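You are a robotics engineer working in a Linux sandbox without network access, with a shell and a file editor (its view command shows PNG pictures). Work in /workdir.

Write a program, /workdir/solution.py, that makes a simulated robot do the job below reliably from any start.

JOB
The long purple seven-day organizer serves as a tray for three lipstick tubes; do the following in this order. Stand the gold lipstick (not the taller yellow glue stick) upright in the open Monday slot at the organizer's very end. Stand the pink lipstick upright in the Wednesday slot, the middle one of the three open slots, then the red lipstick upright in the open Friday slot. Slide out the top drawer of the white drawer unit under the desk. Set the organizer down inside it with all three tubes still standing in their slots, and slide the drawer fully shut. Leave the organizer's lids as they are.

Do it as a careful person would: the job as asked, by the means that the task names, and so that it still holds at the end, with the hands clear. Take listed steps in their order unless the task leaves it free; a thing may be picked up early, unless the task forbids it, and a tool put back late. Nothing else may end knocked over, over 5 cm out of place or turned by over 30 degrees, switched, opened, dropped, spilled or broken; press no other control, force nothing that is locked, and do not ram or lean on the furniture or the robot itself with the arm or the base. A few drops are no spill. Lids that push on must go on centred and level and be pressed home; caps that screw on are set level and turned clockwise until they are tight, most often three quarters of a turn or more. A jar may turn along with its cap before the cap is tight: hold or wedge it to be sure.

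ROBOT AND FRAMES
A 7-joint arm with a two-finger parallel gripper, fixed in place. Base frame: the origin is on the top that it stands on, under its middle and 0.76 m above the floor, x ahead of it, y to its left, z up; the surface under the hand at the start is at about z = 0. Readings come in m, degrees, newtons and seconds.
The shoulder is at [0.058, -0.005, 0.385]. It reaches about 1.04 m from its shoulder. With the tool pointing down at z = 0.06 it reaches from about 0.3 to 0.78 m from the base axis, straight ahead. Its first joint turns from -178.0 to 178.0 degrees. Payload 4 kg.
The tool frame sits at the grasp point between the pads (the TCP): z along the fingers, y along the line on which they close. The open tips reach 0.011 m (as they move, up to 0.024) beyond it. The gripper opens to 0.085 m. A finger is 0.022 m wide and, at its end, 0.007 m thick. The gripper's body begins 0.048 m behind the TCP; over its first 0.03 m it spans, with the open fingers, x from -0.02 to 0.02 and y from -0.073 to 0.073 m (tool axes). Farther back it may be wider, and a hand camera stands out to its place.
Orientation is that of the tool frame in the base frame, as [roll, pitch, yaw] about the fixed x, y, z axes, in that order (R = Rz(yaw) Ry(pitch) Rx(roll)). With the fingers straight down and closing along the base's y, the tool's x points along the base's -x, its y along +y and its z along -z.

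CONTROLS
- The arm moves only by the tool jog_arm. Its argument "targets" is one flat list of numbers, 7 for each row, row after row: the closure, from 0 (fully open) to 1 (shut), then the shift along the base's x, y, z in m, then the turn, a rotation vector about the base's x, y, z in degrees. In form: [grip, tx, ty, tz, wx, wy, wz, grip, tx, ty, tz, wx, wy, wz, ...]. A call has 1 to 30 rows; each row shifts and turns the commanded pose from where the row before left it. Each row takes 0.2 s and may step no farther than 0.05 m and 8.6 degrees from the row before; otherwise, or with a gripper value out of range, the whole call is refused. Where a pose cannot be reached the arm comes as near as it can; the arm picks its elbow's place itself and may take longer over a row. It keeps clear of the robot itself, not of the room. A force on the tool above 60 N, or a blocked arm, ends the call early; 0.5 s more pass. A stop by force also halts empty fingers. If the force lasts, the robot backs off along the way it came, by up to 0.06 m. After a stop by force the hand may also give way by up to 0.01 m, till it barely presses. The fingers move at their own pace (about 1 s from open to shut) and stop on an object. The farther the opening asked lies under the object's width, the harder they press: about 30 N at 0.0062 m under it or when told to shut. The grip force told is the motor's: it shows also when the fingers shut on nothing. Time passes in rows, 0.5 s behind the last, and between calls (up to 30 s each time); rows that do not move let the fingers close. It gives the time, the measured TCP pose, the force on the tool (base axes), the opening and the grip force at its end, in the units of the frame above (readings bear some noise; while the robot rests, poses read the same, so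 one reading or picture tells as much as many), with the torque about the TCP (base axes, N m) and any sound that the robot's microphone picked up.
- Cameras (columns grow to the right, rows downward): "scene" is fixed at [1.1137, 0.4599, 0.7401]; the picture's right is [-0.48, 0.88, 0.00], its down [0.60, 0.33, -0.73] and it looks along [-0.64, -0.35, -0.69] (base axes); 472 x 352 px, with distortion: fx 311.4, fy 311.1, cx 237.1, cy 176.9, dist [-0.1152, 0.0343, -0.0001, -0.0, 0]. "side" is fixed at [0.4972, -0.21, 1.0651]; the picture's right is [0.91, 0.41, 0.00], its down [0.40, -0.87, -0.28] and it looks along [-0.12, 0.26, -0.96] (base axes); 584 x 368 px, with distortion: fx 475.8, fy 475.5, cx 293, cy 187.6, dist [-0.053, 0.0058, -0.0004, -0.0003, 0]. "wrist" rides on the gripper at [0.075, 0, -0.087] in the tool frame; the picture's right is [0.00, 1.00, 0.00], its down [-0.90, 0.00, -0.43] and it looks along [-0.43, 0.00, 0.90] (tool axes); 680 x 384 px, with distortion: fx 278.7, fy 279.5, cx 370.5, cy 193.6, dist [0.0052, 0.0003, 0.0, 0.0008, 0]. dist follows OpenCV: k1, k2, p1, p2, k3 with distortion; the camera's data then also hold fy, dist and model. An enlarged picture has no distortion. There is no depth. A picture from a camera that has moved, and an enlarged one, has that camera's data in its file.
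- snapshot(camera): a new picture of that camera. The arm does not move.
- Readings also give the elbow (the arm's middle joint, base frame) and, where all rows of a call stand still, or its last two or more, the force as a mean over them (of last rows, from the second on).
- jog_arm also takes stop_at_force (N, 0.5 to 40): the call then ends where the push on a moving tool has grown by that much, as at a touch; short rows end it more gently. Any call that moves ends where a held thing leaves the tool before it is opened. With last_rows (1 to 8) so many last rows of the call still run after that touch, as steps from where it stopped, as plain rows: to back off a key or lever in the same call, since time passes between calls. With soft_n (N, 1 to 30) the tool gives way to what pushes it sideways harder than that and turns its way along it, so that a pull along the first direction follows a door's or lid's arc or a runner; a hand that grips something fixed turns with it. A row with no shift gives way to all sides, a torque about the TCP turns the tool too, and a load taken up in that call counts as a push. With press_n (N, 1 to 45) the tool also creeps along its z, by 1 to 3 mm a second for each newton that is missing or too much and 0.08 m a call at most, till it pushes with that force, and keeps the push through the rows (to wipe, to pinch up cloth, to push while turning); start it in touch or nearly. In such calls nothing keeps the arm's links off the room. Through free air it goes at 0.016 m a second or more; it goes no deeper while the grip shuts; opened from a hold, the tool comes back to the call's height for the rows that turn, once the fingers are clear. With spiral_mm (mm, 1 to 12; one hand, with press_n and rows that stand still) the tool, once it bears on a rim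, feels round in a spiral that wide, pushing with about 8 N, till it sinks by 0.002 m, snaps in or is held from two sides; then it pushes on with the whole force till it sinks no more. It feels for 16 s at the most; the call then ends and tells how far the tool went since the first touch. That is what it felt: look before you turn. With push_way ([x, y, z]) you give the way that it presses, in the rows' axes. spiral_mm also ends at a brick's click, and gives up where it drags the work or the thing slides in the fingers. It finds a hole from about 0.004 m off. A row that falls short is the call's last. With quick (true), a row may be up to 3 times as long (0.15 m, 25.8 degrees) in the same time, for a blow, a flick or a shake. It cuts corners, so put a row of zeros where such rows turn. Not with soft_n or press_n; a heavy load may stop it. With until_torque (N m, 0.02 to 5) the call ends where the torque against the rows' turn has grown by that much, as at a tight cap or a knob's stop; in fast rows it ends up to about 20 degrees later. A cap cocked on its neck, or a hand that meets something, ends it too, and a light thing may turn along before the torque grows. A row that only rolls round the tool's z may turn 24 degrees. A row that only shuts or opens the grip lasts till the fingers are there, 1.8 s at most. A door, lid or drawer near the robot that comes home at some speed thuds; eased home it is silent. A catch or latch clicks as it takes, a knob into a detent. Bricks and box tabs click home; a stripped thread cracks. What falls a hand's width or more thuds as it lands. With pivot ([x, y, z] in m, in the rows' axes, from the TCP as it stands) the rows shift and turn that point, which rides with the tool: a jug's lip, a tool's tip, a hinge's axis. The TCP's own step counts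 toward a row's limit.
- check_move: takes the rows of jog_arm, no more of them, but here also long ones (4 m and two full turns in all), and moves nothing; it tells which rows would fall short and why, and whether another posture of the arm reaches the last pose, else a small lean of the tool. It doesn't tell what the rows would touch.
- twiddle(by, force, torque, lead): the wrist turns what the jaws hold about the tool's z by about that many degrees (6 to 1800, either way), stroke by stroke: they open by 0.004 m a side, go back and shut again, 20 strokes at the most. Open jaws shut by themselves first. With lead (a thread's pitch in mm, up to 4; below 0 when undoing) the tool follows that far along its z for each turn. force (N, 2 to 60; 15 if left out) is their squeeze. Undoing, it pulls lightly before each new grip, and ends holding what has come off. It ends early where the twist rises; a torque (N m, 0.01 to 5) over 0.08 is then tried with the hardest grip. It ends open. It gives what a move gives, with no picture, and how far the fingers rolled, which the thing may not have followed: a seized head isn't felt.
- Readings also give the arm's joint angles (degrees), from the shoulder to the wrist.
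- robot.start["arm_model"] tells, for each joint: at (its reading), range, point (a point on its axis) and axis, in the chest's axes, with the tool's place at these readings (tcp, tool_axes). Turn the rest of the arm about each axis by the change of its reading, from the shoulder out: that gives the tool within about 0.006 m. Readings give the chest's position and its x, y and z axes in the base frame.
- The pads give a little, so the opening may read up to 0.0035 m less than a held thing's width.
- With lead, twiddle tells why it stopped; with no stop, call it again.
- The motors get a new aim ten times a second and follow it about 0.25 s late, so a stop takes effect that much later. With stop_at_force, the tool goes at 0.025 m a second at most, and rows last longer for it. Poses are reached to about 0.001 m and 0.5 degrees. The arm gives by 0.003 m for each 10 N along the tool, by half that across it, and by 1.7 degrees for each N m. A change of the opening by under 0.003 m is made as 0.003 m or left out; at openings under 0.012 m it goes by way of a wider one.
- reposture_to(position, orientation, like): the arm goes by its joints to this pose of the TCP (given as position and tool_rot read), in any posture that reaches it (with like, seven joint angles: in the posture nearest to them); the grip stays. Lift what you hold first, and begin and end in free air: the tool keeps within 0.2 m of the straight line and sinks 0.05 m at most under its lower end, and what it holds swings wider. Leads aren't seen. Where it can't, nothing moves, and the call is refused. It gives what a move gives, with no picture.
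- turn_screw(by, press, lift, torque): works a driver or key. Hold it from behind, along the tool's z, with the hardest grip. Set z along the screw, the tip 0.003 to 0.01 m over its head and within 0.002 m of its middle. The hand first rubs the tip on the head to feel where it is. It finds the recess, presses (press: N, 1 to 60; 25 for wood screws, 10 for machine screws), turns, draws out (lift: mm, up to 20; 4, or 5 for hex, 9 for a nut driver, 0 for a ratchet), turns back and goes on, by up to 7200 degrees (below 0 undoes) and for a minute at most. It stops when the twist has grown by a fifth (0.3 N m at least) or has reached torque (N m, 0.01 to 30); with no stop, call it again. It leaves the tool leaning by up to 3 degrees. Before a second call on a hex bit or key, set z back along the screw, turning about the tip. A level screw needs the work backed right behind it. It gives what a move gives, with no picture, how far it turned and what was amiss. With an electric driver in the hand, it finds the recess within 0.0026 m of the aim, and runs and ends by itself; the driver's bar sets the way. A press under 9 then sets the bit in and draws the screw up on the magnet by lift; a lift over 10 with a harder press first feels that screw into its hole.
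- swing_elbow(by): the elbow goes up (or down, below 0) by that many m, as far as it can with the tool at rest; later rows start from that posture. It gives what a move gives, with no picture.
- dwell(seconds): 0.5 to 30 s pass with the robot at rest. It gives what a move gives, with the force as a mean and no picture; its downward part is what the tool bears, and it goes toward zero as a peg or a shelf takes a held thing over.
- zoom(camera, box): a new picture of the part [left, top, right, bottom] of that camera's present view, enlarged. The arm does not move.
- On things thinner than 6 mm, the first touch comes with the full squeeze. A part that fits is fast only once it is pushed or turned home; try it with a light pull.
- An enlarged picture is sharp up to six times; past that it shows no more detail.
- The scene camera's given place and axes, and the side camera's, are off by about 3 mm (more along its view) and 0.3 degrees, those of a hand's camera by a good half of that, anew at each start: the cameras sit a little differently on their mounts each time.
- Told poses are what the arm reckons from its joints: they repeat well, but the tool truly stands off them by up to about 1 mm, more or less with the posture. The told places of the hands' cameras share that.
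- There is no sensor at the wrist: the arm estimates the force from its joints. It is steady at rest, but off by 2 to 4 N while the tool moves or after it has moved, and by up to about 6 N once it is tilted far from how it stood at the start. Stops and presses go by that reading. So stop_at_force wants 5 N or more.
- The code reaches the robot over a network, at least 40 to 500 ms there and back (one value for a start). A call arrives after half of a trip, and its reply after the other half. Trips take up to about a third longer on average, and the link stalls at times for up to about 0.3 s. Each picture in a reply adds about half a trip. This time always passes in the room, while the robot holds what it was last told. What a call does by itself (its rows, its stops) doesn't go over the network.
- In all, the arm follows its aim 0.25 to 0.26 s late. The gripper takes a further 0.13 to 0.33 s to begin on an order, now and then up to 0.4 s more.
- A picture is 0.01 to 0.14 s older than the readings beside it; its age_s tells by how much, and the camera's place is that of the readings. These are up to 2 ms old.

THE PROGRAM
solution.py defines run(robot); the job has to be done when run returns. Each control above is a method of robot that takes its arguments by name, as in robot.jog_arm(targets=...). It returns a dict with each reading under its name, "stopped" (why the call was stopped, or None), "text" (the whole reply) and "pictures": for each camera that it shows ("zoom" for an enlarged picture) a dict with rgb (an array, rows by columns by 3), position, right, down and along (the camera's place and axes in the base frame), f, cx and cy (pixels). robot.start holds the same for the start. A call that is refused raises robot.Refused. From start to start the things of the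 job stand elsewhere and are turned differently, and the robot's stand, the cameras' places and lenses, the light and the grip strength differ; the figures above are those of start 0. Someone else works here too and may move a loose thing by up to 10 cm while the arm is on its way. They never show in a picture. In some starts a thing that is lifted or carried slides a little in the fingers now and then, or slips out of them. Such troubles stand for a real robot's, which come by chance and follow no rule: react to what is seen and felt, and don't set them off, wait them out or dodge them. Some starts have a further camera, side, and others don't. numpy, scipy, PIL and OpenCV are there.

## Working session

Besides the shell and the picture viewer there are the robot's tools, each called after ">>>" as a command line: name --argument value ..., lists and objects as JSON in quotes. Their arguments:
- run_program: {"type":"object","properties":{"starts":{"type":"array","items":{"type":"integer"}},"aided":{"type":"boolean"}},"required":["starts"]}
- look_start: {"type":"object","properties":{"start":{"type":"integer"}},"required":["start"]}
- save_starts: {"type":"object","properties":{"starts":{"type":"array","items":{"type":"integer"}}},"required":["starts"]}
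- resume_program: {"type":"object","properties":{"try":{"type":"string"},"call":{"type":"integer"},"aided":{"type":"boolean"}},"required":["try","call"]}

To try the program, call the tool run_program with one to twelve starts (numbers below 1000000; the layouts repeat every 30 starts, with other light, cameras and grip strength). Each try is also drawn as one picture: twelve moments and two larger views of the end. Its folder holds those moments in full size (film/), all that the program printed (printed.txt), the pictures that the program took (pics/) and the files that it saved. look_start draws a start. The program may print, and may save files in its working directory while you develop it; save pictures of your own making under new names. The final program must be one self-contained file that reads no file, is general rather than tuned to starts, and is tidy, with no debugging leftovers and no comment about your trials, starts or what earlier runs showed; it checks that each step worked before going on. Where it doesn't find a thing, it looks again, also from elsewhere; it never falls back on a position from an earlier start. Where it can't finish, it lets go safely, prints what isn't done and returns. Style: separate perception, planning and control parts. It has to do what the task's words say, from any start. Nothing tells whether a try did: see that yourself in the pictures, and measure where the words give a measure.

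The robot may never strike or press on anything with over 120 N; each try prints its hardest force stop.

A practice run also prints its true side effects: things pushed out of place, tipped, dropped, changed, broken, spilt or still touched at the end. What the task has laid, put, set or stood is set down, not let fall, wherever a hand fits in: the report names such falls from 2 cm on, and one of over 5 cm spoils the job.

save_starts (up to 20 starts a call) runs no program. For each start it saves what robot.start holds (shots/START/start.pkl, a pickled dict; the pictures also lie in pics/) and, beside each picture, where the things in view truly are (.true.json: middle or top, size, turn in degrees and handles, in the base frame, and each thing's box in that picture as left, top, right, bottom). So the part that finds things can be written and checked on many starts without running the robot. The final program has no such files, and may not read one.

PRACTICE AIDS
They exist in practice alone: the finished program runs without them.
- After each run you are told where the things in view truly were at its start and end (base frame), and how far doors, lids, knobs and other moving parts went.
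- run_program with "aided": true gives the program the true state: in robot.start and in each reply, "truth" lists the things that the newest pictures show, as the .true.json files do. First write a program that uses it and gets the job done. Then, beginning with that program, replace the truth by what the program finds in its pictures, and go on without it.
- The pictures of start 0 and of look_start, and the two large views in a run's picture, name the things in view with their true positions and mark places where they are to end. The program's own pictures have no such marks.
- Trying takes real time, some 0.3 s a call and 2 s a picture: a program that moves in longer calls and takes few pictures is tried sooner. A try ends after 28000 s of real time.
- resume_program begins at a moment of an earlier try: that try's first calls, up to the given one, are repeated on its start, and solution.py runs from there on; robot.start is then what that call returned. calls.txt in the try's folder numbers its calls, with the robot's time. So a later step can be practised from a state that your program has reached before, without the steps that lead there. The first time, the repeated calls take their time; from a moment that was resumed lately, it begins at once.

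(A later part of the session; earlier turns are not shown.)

>>> run_program --starts '[107,111,139,143,176,208]'

```text
start 107: the program ran to its end; ended at 361 s after 202 calls; force stops 0; side effects: none; picture: runs/027_start107/film.png
truly, at the start (base frame, m): lipstick middle [0.347, 0.276, 0.033], turned 45.0 degrees; pill organizer Monday cell top [0.294, 0.41, 0.004], turned 53.0 degrees; lipstick middle [0.467, 0.382, 0.033], turned 45.0 degrees; pill organizer Wednesday cell top [0.331, 0.46, 0.004], turned 53.0 degrees; lipstick middle [0.269, 0.325, 0.033], turned 45.0 degrees; pill organizer Friday cell top [0.369, 0.509, 0.004], turned 53.0 degrees; desk top drawer middle [0.598, 0.413, -0.171], slid to 0.0 (shut 0.0, open 0.447); pill organizer middle [0.35, 0.484, 0.01], turned 53.0 degrees; pill organizer monday lid middle [0.267, 0.431, 0.039], turned to 125.0 degrees (shut 0.0, open 125.0); pill organizer wednesday lid middle [0.304, 0.48, 0.039], turned to 125.0 degrees (shut 0.0, open 125.0); pill organizer friday lid middle [0.342, 0.53, 0.039], turned to 125.0 degrees (shut 0.0, open 125.0); pill organizer tuesday lid middle [0.315, 0.433, 0.022], turned to -0.0 degrees (shut 0.0, open 125.0); lipstick cap middle [0.269, 0.325, 0.052], turned 45.0 degrees; pill organizer thursday lid middle [0.353, 0.482, 0.022], turned to -0.0 degrees (shut 0.0, open 125.0); pill organizer saturday lid middle [0.39, 0.532, 0.022], turned to -0.0 degrees (shut 0.0, open 125.0); pill organizer sunday lid middle [0.409, 0.556, 0.022], turned to -0.0 degrees (shut 0.0, open 125.0)
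truly, at the end (base frame, m): desk top drawer middle [0.598, 0.413, -0.171], slid to 0.0 (shut 0.0, open 0.447); pill organizer middle [0.458, 0.41, -0.196], turned 45.0 degrees; pill organizer wednesday lid middle [0.412, 0.413, -0.167], turned to 125.0 degrees (shut 0.0, open 125.0); pill organizer monday lid middle [0.368, 0.369, -0.167], turned to 125.0 degrees (shut 0.0, open 125.0); pill organizer friday lid middle [0.456, 0.456, -0.167], turned to 125.0 degrees (shut 0.0, open 125.0); lipstick cap middle [0.436, 0.389, -0.151], turned 128.0 degrees; lipstick cap middle [0.391, 0.347, -0.151], turned 127.0 degrees; lipstick cap middle [0.48, 0.434, -0.151], turned 128.0 degrees; eraser middle [0.573, 0.587, 0.006], turned -105.0 degrees; crumpled paper middle [0.561, 0.668, 0.023], turned 85.0 degrees; pill organizer tuesday lid middle [0.416, 0.364, -0.184], turned to -0.0 degrees (shut 0.0, open 125.0); pill organizer thursday lid middle [0.46, 0.408, -0.184], turned to -0.0 degrees (shut 0.0, open 125.0); pill organizer saturday lid middle [0.504, 0.452, -0.184], turned to -0.0 degrees (shut 0.0, open 125.0); pill organizer sunday lid middle [0.526, 0.474, -0.184], turned to -0.0 degrees (shut 0.0, open 125.0); blank coaster middle [0.573, 0.375, 0.003], turned 45.0 degrees; seal embosser lever middle [0.494, 0.256, 0.046], turned to -0.0 degrees (shut 0.0, open 7.0)
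truly, parts that move: desk top drawer slides from 0 (shut) to 447 (open) mm: 0 at the start, 0 to 300 on the way, 0 at the end; pill organizer monday lid turns from 0 (shut) to 125 (open) degrees: 125 at the start, 125 to 125 on the way, 125 at the end; pill organizer wednesday lid turns from 0 (shut) to 125 (open) degrees: 125 at the start, 125 to 125 on the way, 125 at the end; pill organizer friday lid turns from 0 (shut) to 125 (open) degrees: 125 at the start, 125 to 125 on the way, 125 at the end; pill organizer tuesday lid turns from 0 (shut) to 125 (open) degrees: -0 at the start, -0 to -0 on the way, -0 at the end; pill organizer thursday lid turns from 0 (shut) to 125 (open) degrees: -0 at the start, -0 to -0 on the way, -0 at the end; pill organizer saturday lid turns from 0 (shut) to 125 (open) degrees: -0 at the start, -0 to -0 on the way, -0 at the end; pill organizer sunday lid turns from 0 (shut) to 125 (open) degrees: -0 at the start, -0 to -0 on the way, -0 at the end
The job is done.

start 111: the program ran to its end; ended at 348 s after 202 calls; force stops 0; side effects: none; picture: runs/027_start111/film.png
truly, at the start (base frame, m): lipstick middle [0.311, 0.24, 0.033], turned 45.0 degrees; pill organizer Monday cell top [0.484, 0.487, 0.004], turned -168.0 degrees; lipstick middle [0.431, 0.346, 0.033], turned 45.0 degrees; pill organizer Wednesday cell top [0.423, 0.473, 0.004], turned -168.0 degrees; lipstick middle [0.233, 0.29, 0.033], turned 45.0 degrees; pill organizer Friday cell top [0.363, 0.46, 0.004], turned -168.0 degrees; desk top drawer middle [0.562, 0.378, -0.171], slid to 0.0 (shut 0.0, open 0.447); pill organizer middle [0.393, 0.467, 0.01], turned -168.0 degrees; pill organizer friday lid middle [0.37,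 0.427, 0.039], turned to 125.0 degrees (shut 0.0, open 125.0); pill organizer sunday lid middle [0.302, 0.449, 0.022], turned to -0.0 degrees (shut 0.0, open 125.0); pill organizer saturday lid middle [0.332, 0.456, 0.022], turned to -0.0 degrees (shut 0.0, open 125.0); pill organizer wednesday lid middle [0.431, 0.44, 0.039], turned to 125.0 degrees (shut 0.0, open 125.0); pill organizer thursday lid middle [0.393, 0.47, 0.022], turned to -0.0 degrees (shut 0.0, open 125.0); lipstick cap middle [0.431, 0.346, 0.052], turned 45.0 degrees; lipstick cap middle [0.233, 0.29, 0.052], turned 45.0 degrees; pill organizer tuesday lid middle [0.453, 0.483, 0.022], turned to -0.0 degrees (shut 0.0, open 125.0)
truly, at the end (base frame, m): lipstick middle [0.489, 0.443, -0.169], turned 152.0 degrees; lipstick middle [0.401, 0.357, -0.169], turned 137.0 degrees; desk top drawer middle [0.562, 0.378, -0.171], slid to 0.0 (shut 0.0, open 0.447); pill organizer middle [0.422, 0.378, -0.196], turned -135.0 degrees; lipstick cap middle [0.401, 0.357, -0.151], turned 137.0 degrees; lipstick cap middle [0.444, 0.4, -0.151], turned 138.0 degrees; eraser middle [0.537, 0.552, 0.006], turned -105.0 degrees; pill organizer saturday lid middle [0.376, 0.336, -0.184], turned to -0.0 degrees (shut 0.0, open 125.0); crumpled paper middle [0.525, 0.633, 0.023], turned 85.0 degrees; pill organizer thursday lid middle [0.42, 0.38, -0.182], turned to 5.1 degrees (shut 0.0, open 125.0); pill organizer sunday lid middle [0.354, 0.315, -0.184], turned to -0.0 degrees (shut 0.0, open 125.0); lipstick cap middle [0.489, 0.443, -0.151], turned 152.0 degrees; pill organizer tuesday lid middle [0.464, 0.424, -0.184], turned to -0.0 degrees (shut 0.0, open 125.0); pill organizer friday lid middle [0.424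, 0.332, -0.167], turned to 125.0 degrees (shut 0.0, open 125.0); pill organizer wednesday lid middle [0.468, 0.376, -0.167], turned to 125.0 degrees (shut 0.0, open 125.0); pill organizer monday lid middle [0.512, 0.42, -0.167], turned to 125.0 degrees (shut 0.0, open 125.0)
truly, parts that move: desk top drawer slides from 0 (shut) to 447 (open) mm: 0 at the start, 0 to 300.3 on the way, 0 at the end; pill organizer friday lid turns from 0 (shut) to 125 (open) degrees: 125 at the start, 125 to 125 on the way, 125 at the end; pill organizer sunday lid turns from 0 (shut) to 125 (open) degrees: -0 at the start, -0 to -0 on the way, -0 at the end; pill organizer saturday lid turns from 0 (shut) to 125 (open) degrees: -0 at the start, -0 to -0 on the way, -0 at the end; pill organizer wednesday lid turns from 0 (shut) to 125 (open) degrees: 125 at the start, 125 to 125 on the way, 125 at the end; pill organizer thursday lid turns from 0 (shut) to 125 (open) degrees: -0 at the start, -0 to 5.2 on the way, 5.1 at the end; pill organizer tuesday lid turns from 0 (shut) to 125 (open) degrees: -0 at the start, -0 to -0 on the way, -0 at the end; seal embosser lever turns from 0 (shut) to 7 (open) degrees: -0 at the start, -0 to -0 on the way, -0 at the end
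The job is done.

start 139: the program ran to its end; ended at 422 s after 202 calls; force stops 0; side effects: none; picture: runs/027_start139/film.png
truly, at the start (base frame, m): lipstick middle [0.49, -0.05, 0.033], turned 0.0 degrees; pill organizer Monday cell top [0.533, 0.004, 0.004], turned 16.0 degrees; lipstick middle [0.65, -0.06, 0.033], turned 0.0 degrees; pill organizer Wednesday cell top [0.592, 0.021, 0.004], turned 16.0 degrees; lipstick middle [0.47, 0.04, 0.033], turned 0.0 degrees; pill organizer Friday cell top [0.652, 0.039, 0.004], turned 16.0 degrees; desk top drawer middle [0.765, -0.13, -0.171], slid to 0.0 (shut 0.0, open 0.447); pill organizer middle [0.622, 0.03, 0.01], turned 16.0 degrees; lipstick cap middle [0.47, 0.04, 0.052], turned 0.0 degrees; pill organizer monday lid middle [0.523, 0.037, 0.039], turned to 125.0 degrees (shut 0.0, open 125.0); pill organizer wednesday lid middle [0.583, 0.054, 0.039], turned to 125.0 degrees (shut 0.0, open 125.0); pill organizer friday lid middle [0.642, 0.071, 0.039], turned to 125.0 degrees (shut 0.0, open 125.0); pill organizer tuesday lid middle [0.563, 0.01, 0.022], turned to -0.0 degrees (shut 0.0, open 125.0); pill organizer thursday lid middle [0.623, 0.027, 0.022], turned to -0.0 degrees (shut 0.0, open 125.0); lipstick cap middle [0.49, -0.05, 0.052], turned 0.0 degrees; pill organizer saturday lid middle [0.682, 0.044, 0.022], turned to -0.0 degrees (shut 0.0, open 125.0)
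truly, at the end (base frame, m): desk top drawer middle [0.765, -0.13, -0.171], slid to 0.0 (shut 0.0, open 0.447); pill organizer middle [0.665, -0.031, -0.196], turned 1.0 degrees; pill organizer wednesday lid middle [0.634, 0.003, -0.167], turned to 125.0 degrees (shut 0.0, open 125.0); pill organizer monday lid middle [0.572, 0.002, -0.167], turned to 125.0 degrees (shut 0.0, open 125.0); pill organizer friday lid middle [0.696, 0.003, -0.167], turned to 125.0 degrees (shut 0.0, open 125.0); lipstick cap middle [0.635, -0.031, -0.151], turned -90.0 degrees; lipstick cap middle [0.573, -0.033, -0.151], turned -90.0 degrees; lipstick cap middle [0.693, -0.03, -0.151], turned -91.0 degrees; eraser middle [0.87, 0.01, 0.006], turned -150.0 degrees; crumpled paper middle [0.919, 0.076, 0.023], turned 40.0 degrees; pill organizer tuesday lid middle [0.603, -0.035, -0.184], turned to -0.0 degrees (shut 0.0, open 125.0); pill organizer thursday lid middle [0.665, -0.034, -0.184], turned to -0.0 degrees (shut 0.0, open 125.0); pill organizer saturday lid middle [0.727, -0.034, -0.184], turned to -0.0 degrees (shut 0.0, open 125.0); pill organizer sunday lid middle [0.758, -0.033, -0.184], turned to -0.0 degrees (shut 0.0, open 125.0); blank coaster middle [0.72, -0.14, 0.003], turned 0.0 degrees; seal embosser lever middle [0.58, -0.168, 0.046], turned to -0.0 degrees (shut 0.0, open 7.0)
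truly, parts that move: desk top drawer slides from 0 (shut) to 447 (open) mm: 0 at the start, 0 to 300.2 on the way, 0 at the end; pill organizer monday lid turns from 0 (shut) to 125 (open) degrees: 125 at the start, 125 to 125 on the way, 125 at the end; pill organizer wednesday lid turns from 0 (shut) to 125 (open) degrees: 125 at the start, 125 to 125 on the way, 125 at the end; pill organizer friday lid turns from 0 (shut) to 125 (open) degrees: 125 at the start, 125 to 125 on the way, 125 at the end; pill organizer tuesday lid turns from 0 (shut) to 125 (open) degrees: -0 at the start, -0 to -0 on the way, -0 at the end; pill organizer thursday lid turns from 0 (shut) to 125 (open) degrees: -0 at the start, -0 to -0 on the way, -0 at the end; pill organizer saturday lid turns from 0 (shut) to 125 (open) degrees: -0 at the start, -0 to -0 on the way, -0 at the end; badge press lever turns from 0 (shut) to 21 (open) degrees: -0 at the start, -0 to -0 on the way, -0 at the end
The job is done.

start 143: the program ran to its end; ended at 330 s after 204 calls; force stops 0; side effects: none; picture: runs/027_start143/film.png
truly, at the start (base frame, m): lipstick middle [0.49, -0.05, 0.033], turned 0.0 degrees; pill organizer Monday cell top [0.551, 0.104, 0.004], turned -1.0 degrees; lipstick middle [0.65, -0.06, 0.033], turned 0.0 degrees; pill organizer Wednesday cell top [0.613, 0.103, 0.004], turned -1.0 degrees; lipstick middle [0.47, 0.04, 0.033], turned 0.0 degrees; pill organizer Friday cell top [0.675, 0.103, 0.004], turned -1.0 degrees; desk top drawer middle [0.765, -0.13, -0.171], slid to 0.0 (shut 0.0, open 0.447); pill organizer middle [0.644, 0.103, 0.01], turned -1.0 degrees; badge press lever middle [0.43, -0.207, 0.117], turned to -0.0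 degrees (shut 0.0, open 21.0); lipstick cap middle [0.49, -0.05, 0.052], turned 0.0 degrees; seal embosser lever middle [0.58, -0.168, 0.046], turned to -0.0 degrees (shut 0.0, open 7.0); lipstick cap middle [0.65, -0.06, 0.052], turned 0.0 degrees; lipstick cap middle [0.47, 0.04, 0.052], turned 0.0 degrees; seal embosser middle [0.58, -0.19, 0.02], turned 180.0 degrees; badge press middle [0.43, -0.25, 0.07], turned 180.0 degrees; badge blank middle [0.33, -0.174, 0.005], turned -162.0 degrees
truly, at the end (base frame, m): desk top drawer middle [0.765, -0.13, -0.171], slid to 0.0 (shut 0.0, open 0.447); pill organizer middle [0.666, -0.031, -0.196], turned 0.0 degrees; pill organizer wednesday lid middle [0.635, 0.003, -0.167], turned to 124.5 degrees (shut 0.0, open 125.0); pill organizer monday lid middle [0.573, 0.003, -0.167], turned to 125.0 degrees (shut 0.0, open 125.0); pill organizer friday lid middle [0.697, 0.003, -0.167], turned to 125.0 degrees (shut 0.0, open 125.0); lipstick cap middle [0.638, -0.031, -0.151], turned 91.0 degrees; lipstick cap middle [0.572, -0.029, -0.151], turned 90.0 degrees; lipstick cap middle [0.697, -0.03, -0.151], turned 91.0 degrees; eraser middle [0.87, 0.01, 0.006], turned -150.0 degrees; crumpled paper middle [0.919, 0.076, 0.023], turned 40.0 degrees; pill organizer tuesday lid middle [0.604, -0.034, -0.184], turned to -0.0 degrees (shut 0.0, open 125.0); pill organizer thursday lid middle [0.666, -0.034, -0.184], turned to -0.0 degrees (shut 0.0, open 125.0); pill organizer saturday lid middle [0.728, -0.035, -0.184], turned to -0.0 degrees (shut 0.0, open 125.0); pill organizer sunday lid middle [0.759, -0.035, -0.184], turned to -0.0 degrees (shut 0.0, open 125.0); blank coaster middle [0.72, -0.14, 0.003], turned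 0.0 degrees; seal embosser lever middle [0.58, -0.168, 0.046], turned to -0.0 degrees (shut 0.0, open 7.0)
truly, parts that move: desk top drawer slides from 0 (shut) to 447 (open) mm: 0 at the start, 0 to 300.7 on the way, 0 at the end; badge press lever turns from 0 (shut) to 21 (open) degrees: -0 at the start, -0 to -0 on the way, -0 at the end; seal embosser lever turns from 0 (shut) to 7 (open) degrees: -0 at the start, -0 to -0 on the way, -0 at the end; pill organizer monday lid turns from 0 (shut) to 125 (open) degrees: 125 at the start, 125 to 125 on the way, 125 at the end; pill organizer wednesday lid turns from 0 (shut) to 125 (open) degrees: 125 at the start, 124.5 to 125 on the way, 124.5 at the end; pill organizer friday lid turns from 0 (shut) to 125 (open) degrees: 125 at the start, 125 to 125 on the way, 125 at the end; pill organizer tuesday lid turns from 0 (shut) to 125 (open) degrees: -0 at the start, -0 to -0 on the way, -0 at the end; pill organizer thursday lid turns from 0 (shut) to 125 (open) degrees: -0 at the start, -0 to -0 on the way, -0 at the end
The job is done.

start 176: the program ran to its end; ended at 634 s after 348 calls; force stops 0; side effects: lipstick tipped; gold lipstick tipped; picture: runs/027_start176/film.png
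truly, at the start (base frame, m): lipstick middle [0.44, -0.05, 0.033], turned 0.0 degrees; pill organizer Monday cell top [0.534, 0.115, 0.004], turned -30.0 degrees; lipstick middle [0.6, -0.06, 0.033], turned 0.0 degrees; pill organizer Wednesday cell top [0.587, 0.084, 0.004], turned -30.0 degrees; lipstick middle [0.42, 0.04, 0.033], turned 0.0 degrees; pill organizer Friday cell top [0.641, 0.052, 0.004], turned -30.0 degrees; desk top drawer middle [0.715, -0.13, -0.171], slid to 0.0 (shut 0.0, open 0.447); pill organizer middle [0.614, 0.068, 0.01], turned -30.0 degrees; lipstick cap middle [0.6, -0.06, 0.052], turned 0.0 degrees; lipstick cap middle [0.44, -0.05, 0.052], turned 0.0 degrees; seal embosser lever middle [0.53, -0.168, 0.046], turned to -0.0 degrees (shut 0.0, open 7.0); lipstick cap middle [0.42, 0.04, 0.052], turned 0.0 degrees; pill organizer friday lid middle [0.658, 0.082, 0.039], turned to 125.0 degrees (shut 0.0, open 125.0); pill organizer thursday lid middle [0.612, 0.065, 0.022], turned to -0.0 degrees (shut 0.0, open 125.0); pill organizer wednesday lid middle [0.604, 0.113, 0.039], turned to 125.0 degrees (shut 0.0, open 125.0); pill organizer saturday lid middle [0.666, 0.034, 0.022], turned to -0.0 degrees (shut 0.0, open 125.0)
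truly, at the end (base frame, m): lipstick middle [0.538, 0.125, 0.036], turned 28.0 degrees; pill organizer Monday cell top [0.532, 0.112, 0.004], turned -27.0 degrees; lipstick middle [0.585, 0.069, 0.03], turned 30.0 degrees; pill organizer Wednesday cell top [0.588, 0.084, 0.004], turned -27.0 degrees; lipstick middle [0.454, -0.014, 0.033], turned -21.0 degrees; pill organizer Friday cell top [0.643, 0.055, 0.004], turned -27.0 degrees; desk top drawer middle [0.715, 0.169, -0.171], slid to 0.2995 (shut 0.0, open 0.447); pill organizer middle [0.615, 0.069, 0.01], turned -27.0 degrees; desk pedestal drawer1 top [0.715, 0.107, -0.206], turned 180.0 degrees; lipstick cap middle [0.577, 0.053, 0.037], turned 30.0 degrees; pill organizer friday lid middle [0.658, 0.086, 0.039], turned to 124.9 degrees (shut 0.0, open 125.0); pill organizer wednesday lid middle [0.603, 0.114, 0.039], turned to 124.9 degrees (shut 0.0, open 125.0); pill organizer thursday lid middle [0.614, 0.067, 0.022], turned to -0.0 degrees (shut 0.0, open 125.0); lipstick cap middle [0.542, 0.136, 0.05], turned 28.0 degrees; pill organizer saturday lid middle [0.669, 0.039, 0.022], turned to -0.0 degrees (shut 0.0, open 125.0); pill organizer tuesday lid middle [0.559, 0.095, 0.022], turned to -0.0 degrees (shut 0.0, open 125.0)
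truly, parts that move: desk top drawer slides from 0 (shut) to 447 (open) mm: 0 at the start, 0 to 299.5 on the way, 299.5 at the end; seal embosser lever turns from 0 (shut) to 7 (open) degrees: -0 at the start, -0 to -0 on the way, -0 at the end; pill organizer friday lid turns from 0 (shut) to 125 (open) degrees: 125 at the start, 124.9 to 125 on the way, 124.9 at the end; pill organizer thursday lid turns from 0 (shut) to 125 (open) degrees: -0 at the start, -0 to -0 on the way, -0 at the end; pill organizer wednesday lid turns from 0 (shut) to 125 (open) degrees: 125 at the start, 124.9 to 125 on the way, 124.9 at the end; pill organizer saturday lid turns from 0 (shut) to 125 (open) degrees: -0 at the start, -0 to -0 on the way, -0 at the end; badge press lever turns from 0 (shut) to 21 (open) degrees: -0 at the start, -0 to -0 on the way, -0 at the end; pill organizer tuesday lid turns from 0 (shut) to 125 (open) degrees: -0 at the start, -0 to -0 on the way, -0 at the end
Trouble: there is no clear way to the gold tube
Trouble: there is no clear way to the gold tube
Trouble: there is no clear way to the gold tube
Trouble: there is no clear way to the gold tube
Trouble: there is no clear way to the gold tube
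Trouble: there is no clear way to the gold tube
Trouble: there is no clear way to the gold tube
Trouble: there is no clear way to the gold tube
Trouble: there is no clear way to the gold tube
Trouble: there is no clear way to the gold tube
Trouble: there is no clear way to the gold tube
Not done: standing the gold tube in its slot, standing the red tube in its slot, putting the organizer in the drawer, shutting the drawer on it.

start 208: the program ran to its end; ended at 354 s after 201 calls; force stops 0; side effects: none; picture: runs/027_start208/film.png
truly, at the start (base frame, m): lipstick middle [0.44, -0.05, 0.033], turned 0.0 degrees; pill organizer Monday cell top [0.709, 0.126, 0.004], turned -142.0 degrees; lipstick middle [0.6, -0.06, 0.033], turned 0.0 degrees; pill organizer Wednesday cell top [0.66, 0.088, 0.004], turned -142.0 degrees; lipstick middle [0.42, 0.04, 0.033], turned 0.0 degrees; pill organizer Friday cell top [0.612, 0.05, 0.004], turned -142.0 degrees; desk top drawer middle [0.715, -0.13, -0.171], slid to 0.0 (shut 0.0, open 0.447); pill organizer middle [0.636, 0.069, 0.01], turned -142.0 degrees; lipstick cap middle [0.42, 0.04, 0.052], turned 0.0 degrees; pill organizer saturday lid middle [0.585, 0.033, 0.022], turned to -0.0 degrees (shut 0.0, open 125.0); pill organizer sunday lid middle [0.561, 0.014, 0.022], turned to -0.0 degrees (shut 0.0, open 125.0); lipstick cap middle [0.44, -0.05, 0.052], turned 0.0 degrees; pill organizer friday lid middle [0.632, 0.023, 0.039], turned to 125.0 degrees (shut 0.0, open 125.0); pill organizer thursday lid middle [0.634, 0.071, 0.022], turned to -0.0 degrees (shut 0.0, open 125.0); lipstick cap middle [0.6, -0.06, 0.052], turned 0.0 degrees; pill organizer wednesday lid middle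 [0.681, 0.061, 0.039], turned to 125.0 degrees (shut 0.0, open 125.0)
truly, at the end (base frame, m): lipstick middle [0.71, -0.033, -0.169], turned -98.0 degrees; lipstick middle [0.648, -0.032, -0.169], turned -83.0 degrees; lipstick middle [0.586, -0.032, -0.169], turned -83.0 degrees; desk top drawer middle [0.715, -0.13, -0.171], slid to 0.0 (shut 0.0, open 0.447); pill organizer middle [0.616, -0.031, -0.196], turned -180.0 degrees; lipstick cap middle [0.586, -0.032, -0.151], turned -83.0 degrees; lipstick cap middle [0.648, -0.032, -0.151], turned -83.0 degrees; eraser middle [0.82, 0.01, 0.006], turned -150.0 degrees; crumpled paper middle [0.869, 0.076, 0.023], turned 40.0 degrees; pill organizer saturday lid middle [0.554, -0.028, -0.184], turned to -0.0 degrees (shut 0.0, open 125.0); pill organizer thursday lid middle [0.616, -0.028, -0.184], turned to -0.0 degrees (shut 0.0, open 125.0); pill organizer sunday lid middle [0.523, -0.028, -0.184], turned to -0.0 degrees (shut 0.0, open 125.0); lipstick cap middle [0.71, -0.033, -0.151], turned -98.0 degrees; pill organizer tuesday lid middle [0.678, -0.028, -0.184], turned to -0.0 degrees (shut 0.0, open 125.0); pill organizer friday lid middle [0.585, -0.065, -0.167], turned to 125.0 degrees (shut 0.0, open 125.0); pill organizer wednesday lid middle [0.647, -0.065, -0.167], turned to 125.0 degrees (shut 0.0, open 125.0)
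truly, parts that move: desk top drawer slides from 0 (shut) to 447 (open) mm: 0 at the start, 0 to 301 on the way, 0 at the end; pill organizer saturday lid turns from 0 (shut) to 125 (open) degrees: -0 at the start, -0 to -0 on the way, -0 at the end; pill organizer sunday lid turns from 0 (shut) to 125 (open) degrees: -0 at the start, -0 to -0 on the way, -0 at the end; pill organizer friday lid turns from 0 (shut) to 125 (open) degrees: 125 at the start, 125 to 125 on the way, 125 at the end; pill organizer thursday lid turns from 0 (shut) to 125 (open) degrees: -0 at the start, -0 to -0 on the way, -0 at the end; pill organizer wednesday lid turns from 0 (shut) to 125 (open) degrees: 125 at the start, 125 to 125 on the way, 125 at the end; pill organizer tuesday lid turns from 0 (shut) to 125 (open) degrees: -0 at the start, -0 to -0 on the way, -0 at the end; pill organizer monday lid turns from 0 (shut) to 125 (open) degrees: 125 at the start, 125 to 125 on the way, 125 at the end
The job is done.
```

```bash
cd /workdir; ls; ls runs/027_start176 runs/027_start176/film runs/027_start176/pics | head -120; cat runs/027_start176/printed.txt
```

```text
__pycache__
build.sh
dev
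mont.py
old
parts
pics
runs
shots
solution.py
start0
tab.py
runs/027_start176:
calls.txt
film
film.png
pics
printed.txt
solution.py

runs/027_start176/film:
00_0s.png
01_25s.png
02_63s.png
03_85s.png
04_111s.png
05_154s.png
06_193s.png
07_266s.png
08_332s.png
09_417s.png
10_577s.png
11_634s.png

runs/027_start176/pics:
000_scene.json
000_scene.png
000_side.json
000_side.png
000_wrist.json
000_wrist.png
002_scene.json
002_scene.png
009_wrist.json
009_wrist.png
012_wrist.json
012_wrist.png
014_wrist.json
014_wrist.png
015_scene.json
015_scene.png
016_side.json
016_side.png
020_wrist.json
020_wrist.png
022_zoom.json
022_zoom.png
025_wrist.json
025_wrist.png
026_zoom.json
026_zoom.png
030_wrist.json
030_wrist.png
033_wrist.json
033_wrist.png
040_wrist.json
040_wrist.png
046_wrist.json
046_wrist.png
051_wrist.json
051_wrist.png
059_wrist.json
059_wrist.png
070_wrist.json
070_wrist.png
076_wrist.json
076_wrist.png
082_wrist.json
082_wrist.png
085_wrist.json
085_wrist.png
089_wrist.json
089_wrist.png
093_wrist.json
093_wrist.png
099_wrist.json
099_wrist.png
105_wrist.json
105_wrist.png
112_wrist.json
112_wrist.png
116_wrist.json
116_wrist.png
119_wrist.json
119_wrist.png
122_wrist.json
122_wrist.png
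127_wrist.json
127_wrist.png
132_wrist.json
132_wrist.png
138_wrist.json
138_wrist.png
144_wrist.json
144_wrist.png
149_wrist.json
149_wrist.png
151_wrist.json
151_wrist.png
154_wrist.json
154_wrist.png
159_wrist.json
159_wrist.png
164_wrist.json
164_wrist.png
168_wrist.json
168_wrist.png
171_wrist.json
171_wrist.png
190_wrist.json
190_wrist.png
207_wrist.json
207_wrist.png
209_wrist.json
209_wrist.png
217_wrist.json
217_wrist.png
221_wrist.json
221_wrist.png
222_zoom.json
222_zoom.png
226_wrist.json
Trouble: there is no clear way to the gold tube
Trouble: there is no clear way to the gold tube
Trouble: there is no clear way to the gold tube
Trouble: there is no clear way to the gold tube
Trouble: there is no clear way to the gold tube
Trouble: there is no clear way to the gold tube
Trouble: there is no clear way to the gold tube
Trouble: there is no clear way to the gold tube
Trouble: there is no clear way to the gold tube
Trouble: there is no clear way to the gold tube
Trouble: there is no clear way to the gold tube
Not done: standing the gold tube in its slot, standing the red tube in its slot, putting the organizer in the drawer, shutting the drawer on it.
```

View /workdir/runs/027_start176/film.png

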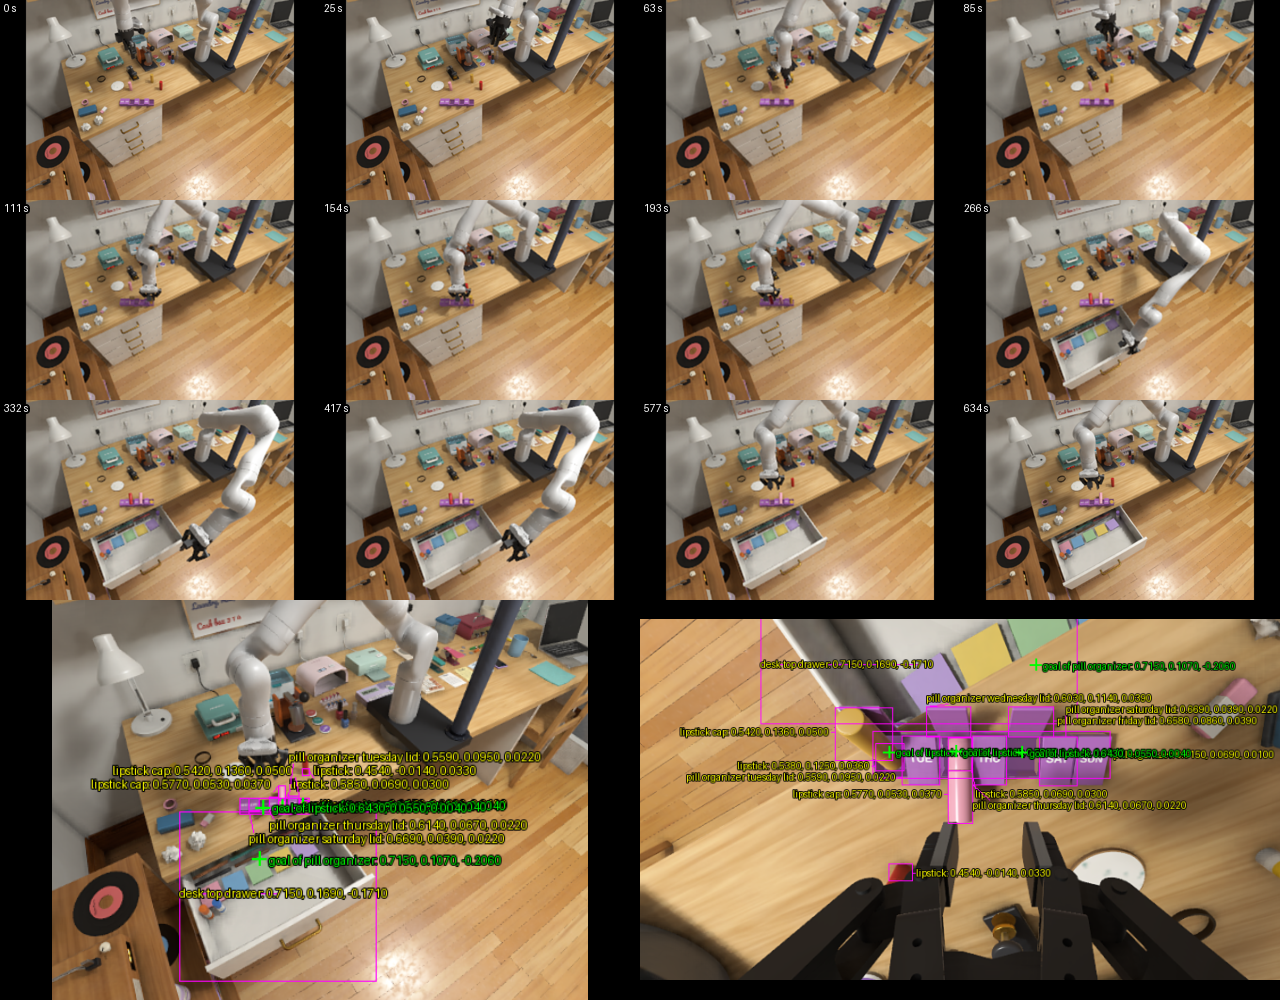

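```bash
cd /workdir; ls runs/027_start176/pics | grep png | tail -n +42 | tr '\n' ' '; echo; cut -c1-200 runs/027_start176/calls.txt | sed -n 160,420p
```

```text
171_wrist.png 190_wrist.png 207_wrist.png 209_wrist.png 217_wrist.png 221_wrist.png 222_zoom.png 226_wrist.png 227_zoom.png 232_wrist.png 240_wrist.png 246_wrist.png 254_wrist.png 259_wrist.png 267_wrist.png 272_wrist.png 280_wrist.png 286_wrist.png 293_wrist.png 299_wrist.png 307_wrist.png 312_wrist.png 320_wrist.png 324_wrist.png 325_zoom.png 328_wrist.png 329_zoom.png 334_wrist.png 340_wrist.png 344_wrist.png 350_wrist.png 360_wrist.png 367_wrist.png 373_wrist.png 380_wrist.png 386_wrist.png 393_wrist.png 
160 245.5 s snapshot
161 247.4 s jog_arm
162 248.5 s jog_arm
163 250.1 s jog_arm
164 252.0 s jog_arm
165 254.6 s jog_arm
166 256.7 s jog_arm
167 260.9 s jog_arm
168 262.6 s jog_arm
169 264.2 s jog_arm
170 265.6 s jog_arm
171 267.7 s jog_arm
172 269.6 s jog_arm
173 271.3 s jog_arm
174 272.4 s jog_arm
175 272.5 s snapshot
176 275.2 s jog_arm
177 275.4 s snapshot
178 278.4 s jog_arm
179 280.8 s jog_arm
180 284.4 s reposture_to
181 284.6 s check_move
182 286.9 s jog_arm
183 288.9 s jog_arm
184 289.1 s snapshot
185 289.8 s check_move
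186 290.9 s jog_arm
187 292.6 s jog_arm
188 292.7 s snapshot
189 292.9 s zoom
190 293.2 s check_move
191 296.5 s jog_arm
192 296.6 s snapshot
193 296.9 s zoom
194 301.2 s dwell
195 302.1 s jog_arm
196 305.4 s jog_arm
197 307.4 s jog_arm
198 307.5 s snapshot
199 310.6 s jog_arm
200 313.8 s jog_arm
201 318.3 s reposture_to
202 318.5 s check_move
203 321.7 s jog_arm
204 323.9 s jog_arm
205 324.1 s snapshot
206 327.6 s dwell
207 328.7 s jog_arm
208 332.1 s jog_arm
209 334.0 s jog_arm
210 334.1 s snapshot
211 337.3 s jog_arm
212 340.7 s jog_arm
213 345.2 s reposture_to
214 345.4 s check_move
215 349.2 s jog_arm
216 352.0 s jog_arm
217 352.2 s snapshot
218 355.8 s dwell
219 356.9 s jog_arm
220 360.4 s jog_arm
221 362.2 s jog_arm
222 362.4 s snapshot
223 366.2 s jog_arm
224 369.8 s jog_arm
225 374.3 s reposture_to
226 374.5 s check_move
227 378.3 s jog_arm
228 380.4 s jog_arm
229 380.6 s snapshot
230 384.2 s dwell
231 385.4 s jog_arm
232 389.7 s jog_arm
233 391.5 s jog_arm
234 391.7 s snapshot
235 395.6 s jog_arm
236 398.9 s jog_arm
237 403.4 s reposture_to
238 403.6 s check_move
239 406.7 s jog_arm
240 408.9 s jog_arm
241 409.1 s snapshot
242 412.6 s dwell
243 413.7 s jog_arm
244 417.1 s jog_arm
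245 419.0 s jog_arm
246 419.2 s snapshot
247 422.3 s jog_arm
248 425.6 s jog_arm
249 430.1 s reposture_to
250 430.3 s check_move
251 433.6 s jog_arm
252 435.8 s jog_arm
253 435.9 s snapshot
254 439.5 s dwell
255 440.6 s jog_arm
256 444.9 s jog_arm
257 446.9 s jog_arm
258 447.1 s snapshot
259 450.9 s jog_arm
260 454.3 s jog_arm
261 458.8 s reposture_to
262 459.0 s check_move
263 462.2 s jog_arm
264 465.0 s jog_arm
265 465.2 s snapshot
266 468.8 s dwell
267 469.8 s jog_arm
268 473.3 s jog_arm
269 475.1 s jog_arm
270 475.3 s snapshot
271 479.2 s jog_arm
272 482.6 s jog_arm
273 487.1 s reposture_to
274 487.3 s check_move
275 491.1 s jog_arm
276 493.2 s jog_arm
277 493.3 s snapshot
278 494.1 s check_move
279 495.9 s jog_arm
280 497.4 s jog_arm
281 497.5 s snapshot
282 497.8 s zoom
283 498.0 s check_move
284 501.3 s jog_arm
285 501.4 s snapshot
286 501.7 s zoom
287 506.8 s check_move
288 508.3 s jog_arm
289 512.0 s jog_arm
290 513.4 s jog_arm
291 513.6 s snapshot
292 515.0 s jog_arm
293 518.1 s jog_arm
294 520.2 s jog_arm
295 522.1 s jog_arm
296 522.2 s snapshot
297 523.4 s check_move
298 524.5 s jog_arm
299 528.4 s jog_arm
300 528.5 s snapshot
301 530.2 s jog_arm
302 533.2 s jog_arm
303 534.6 s jog_arm
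304 536.1 s jog_arm
305 538.1 s jog_arm
306 538.3 s snapshot
307 540.0 s jog_arm
308 542.3 s jog_arm
309 543.7 s jog_arm
310 547.0 s reposture_to
311 550.0 s dwell
312 550.8 s jog_arm
313 554.7 s jog_arm
314 557.4 s jog_arm
315 557.5 s snapshot
316 560.7 s jog_arm
317 563.1 s jog_arm
318 568.1 s reposture_to
319 568.3 s check_move
320 571.4 s jog_arm
321 573.5 s jog_arm
322 573.7 s snapshot
323 577.3 s dwell
324 578.3 s jog_arm
325 581.8 s jog_arm
326 583.7 s jog_arm
327 583.8 s snapshot
328 587.0 s jog_arm
329 590.3 s jog_arm
330 594.8 s reposture_to
331 595.0 s check_move
332 598.1 s jog_arm
333 600.3 s jog_arm
334 600.4 s snapshot
335 604.1 s dwell
336 605.1 s jog_arm
337 609.4 s jog_arm
338 611.4 s jog_arm
339 611.5 s snapshot
340 615.4 s jog_arm
341 618.8 s jog_arm
342 623.3 s reposture_to
343 623.5 s check_move
344 626.8 s jog_arm
345 629.6 s jog_arm
346 629.7 s snapshot
347 633.4 s dwell
348 634.4 s jog_arm
```

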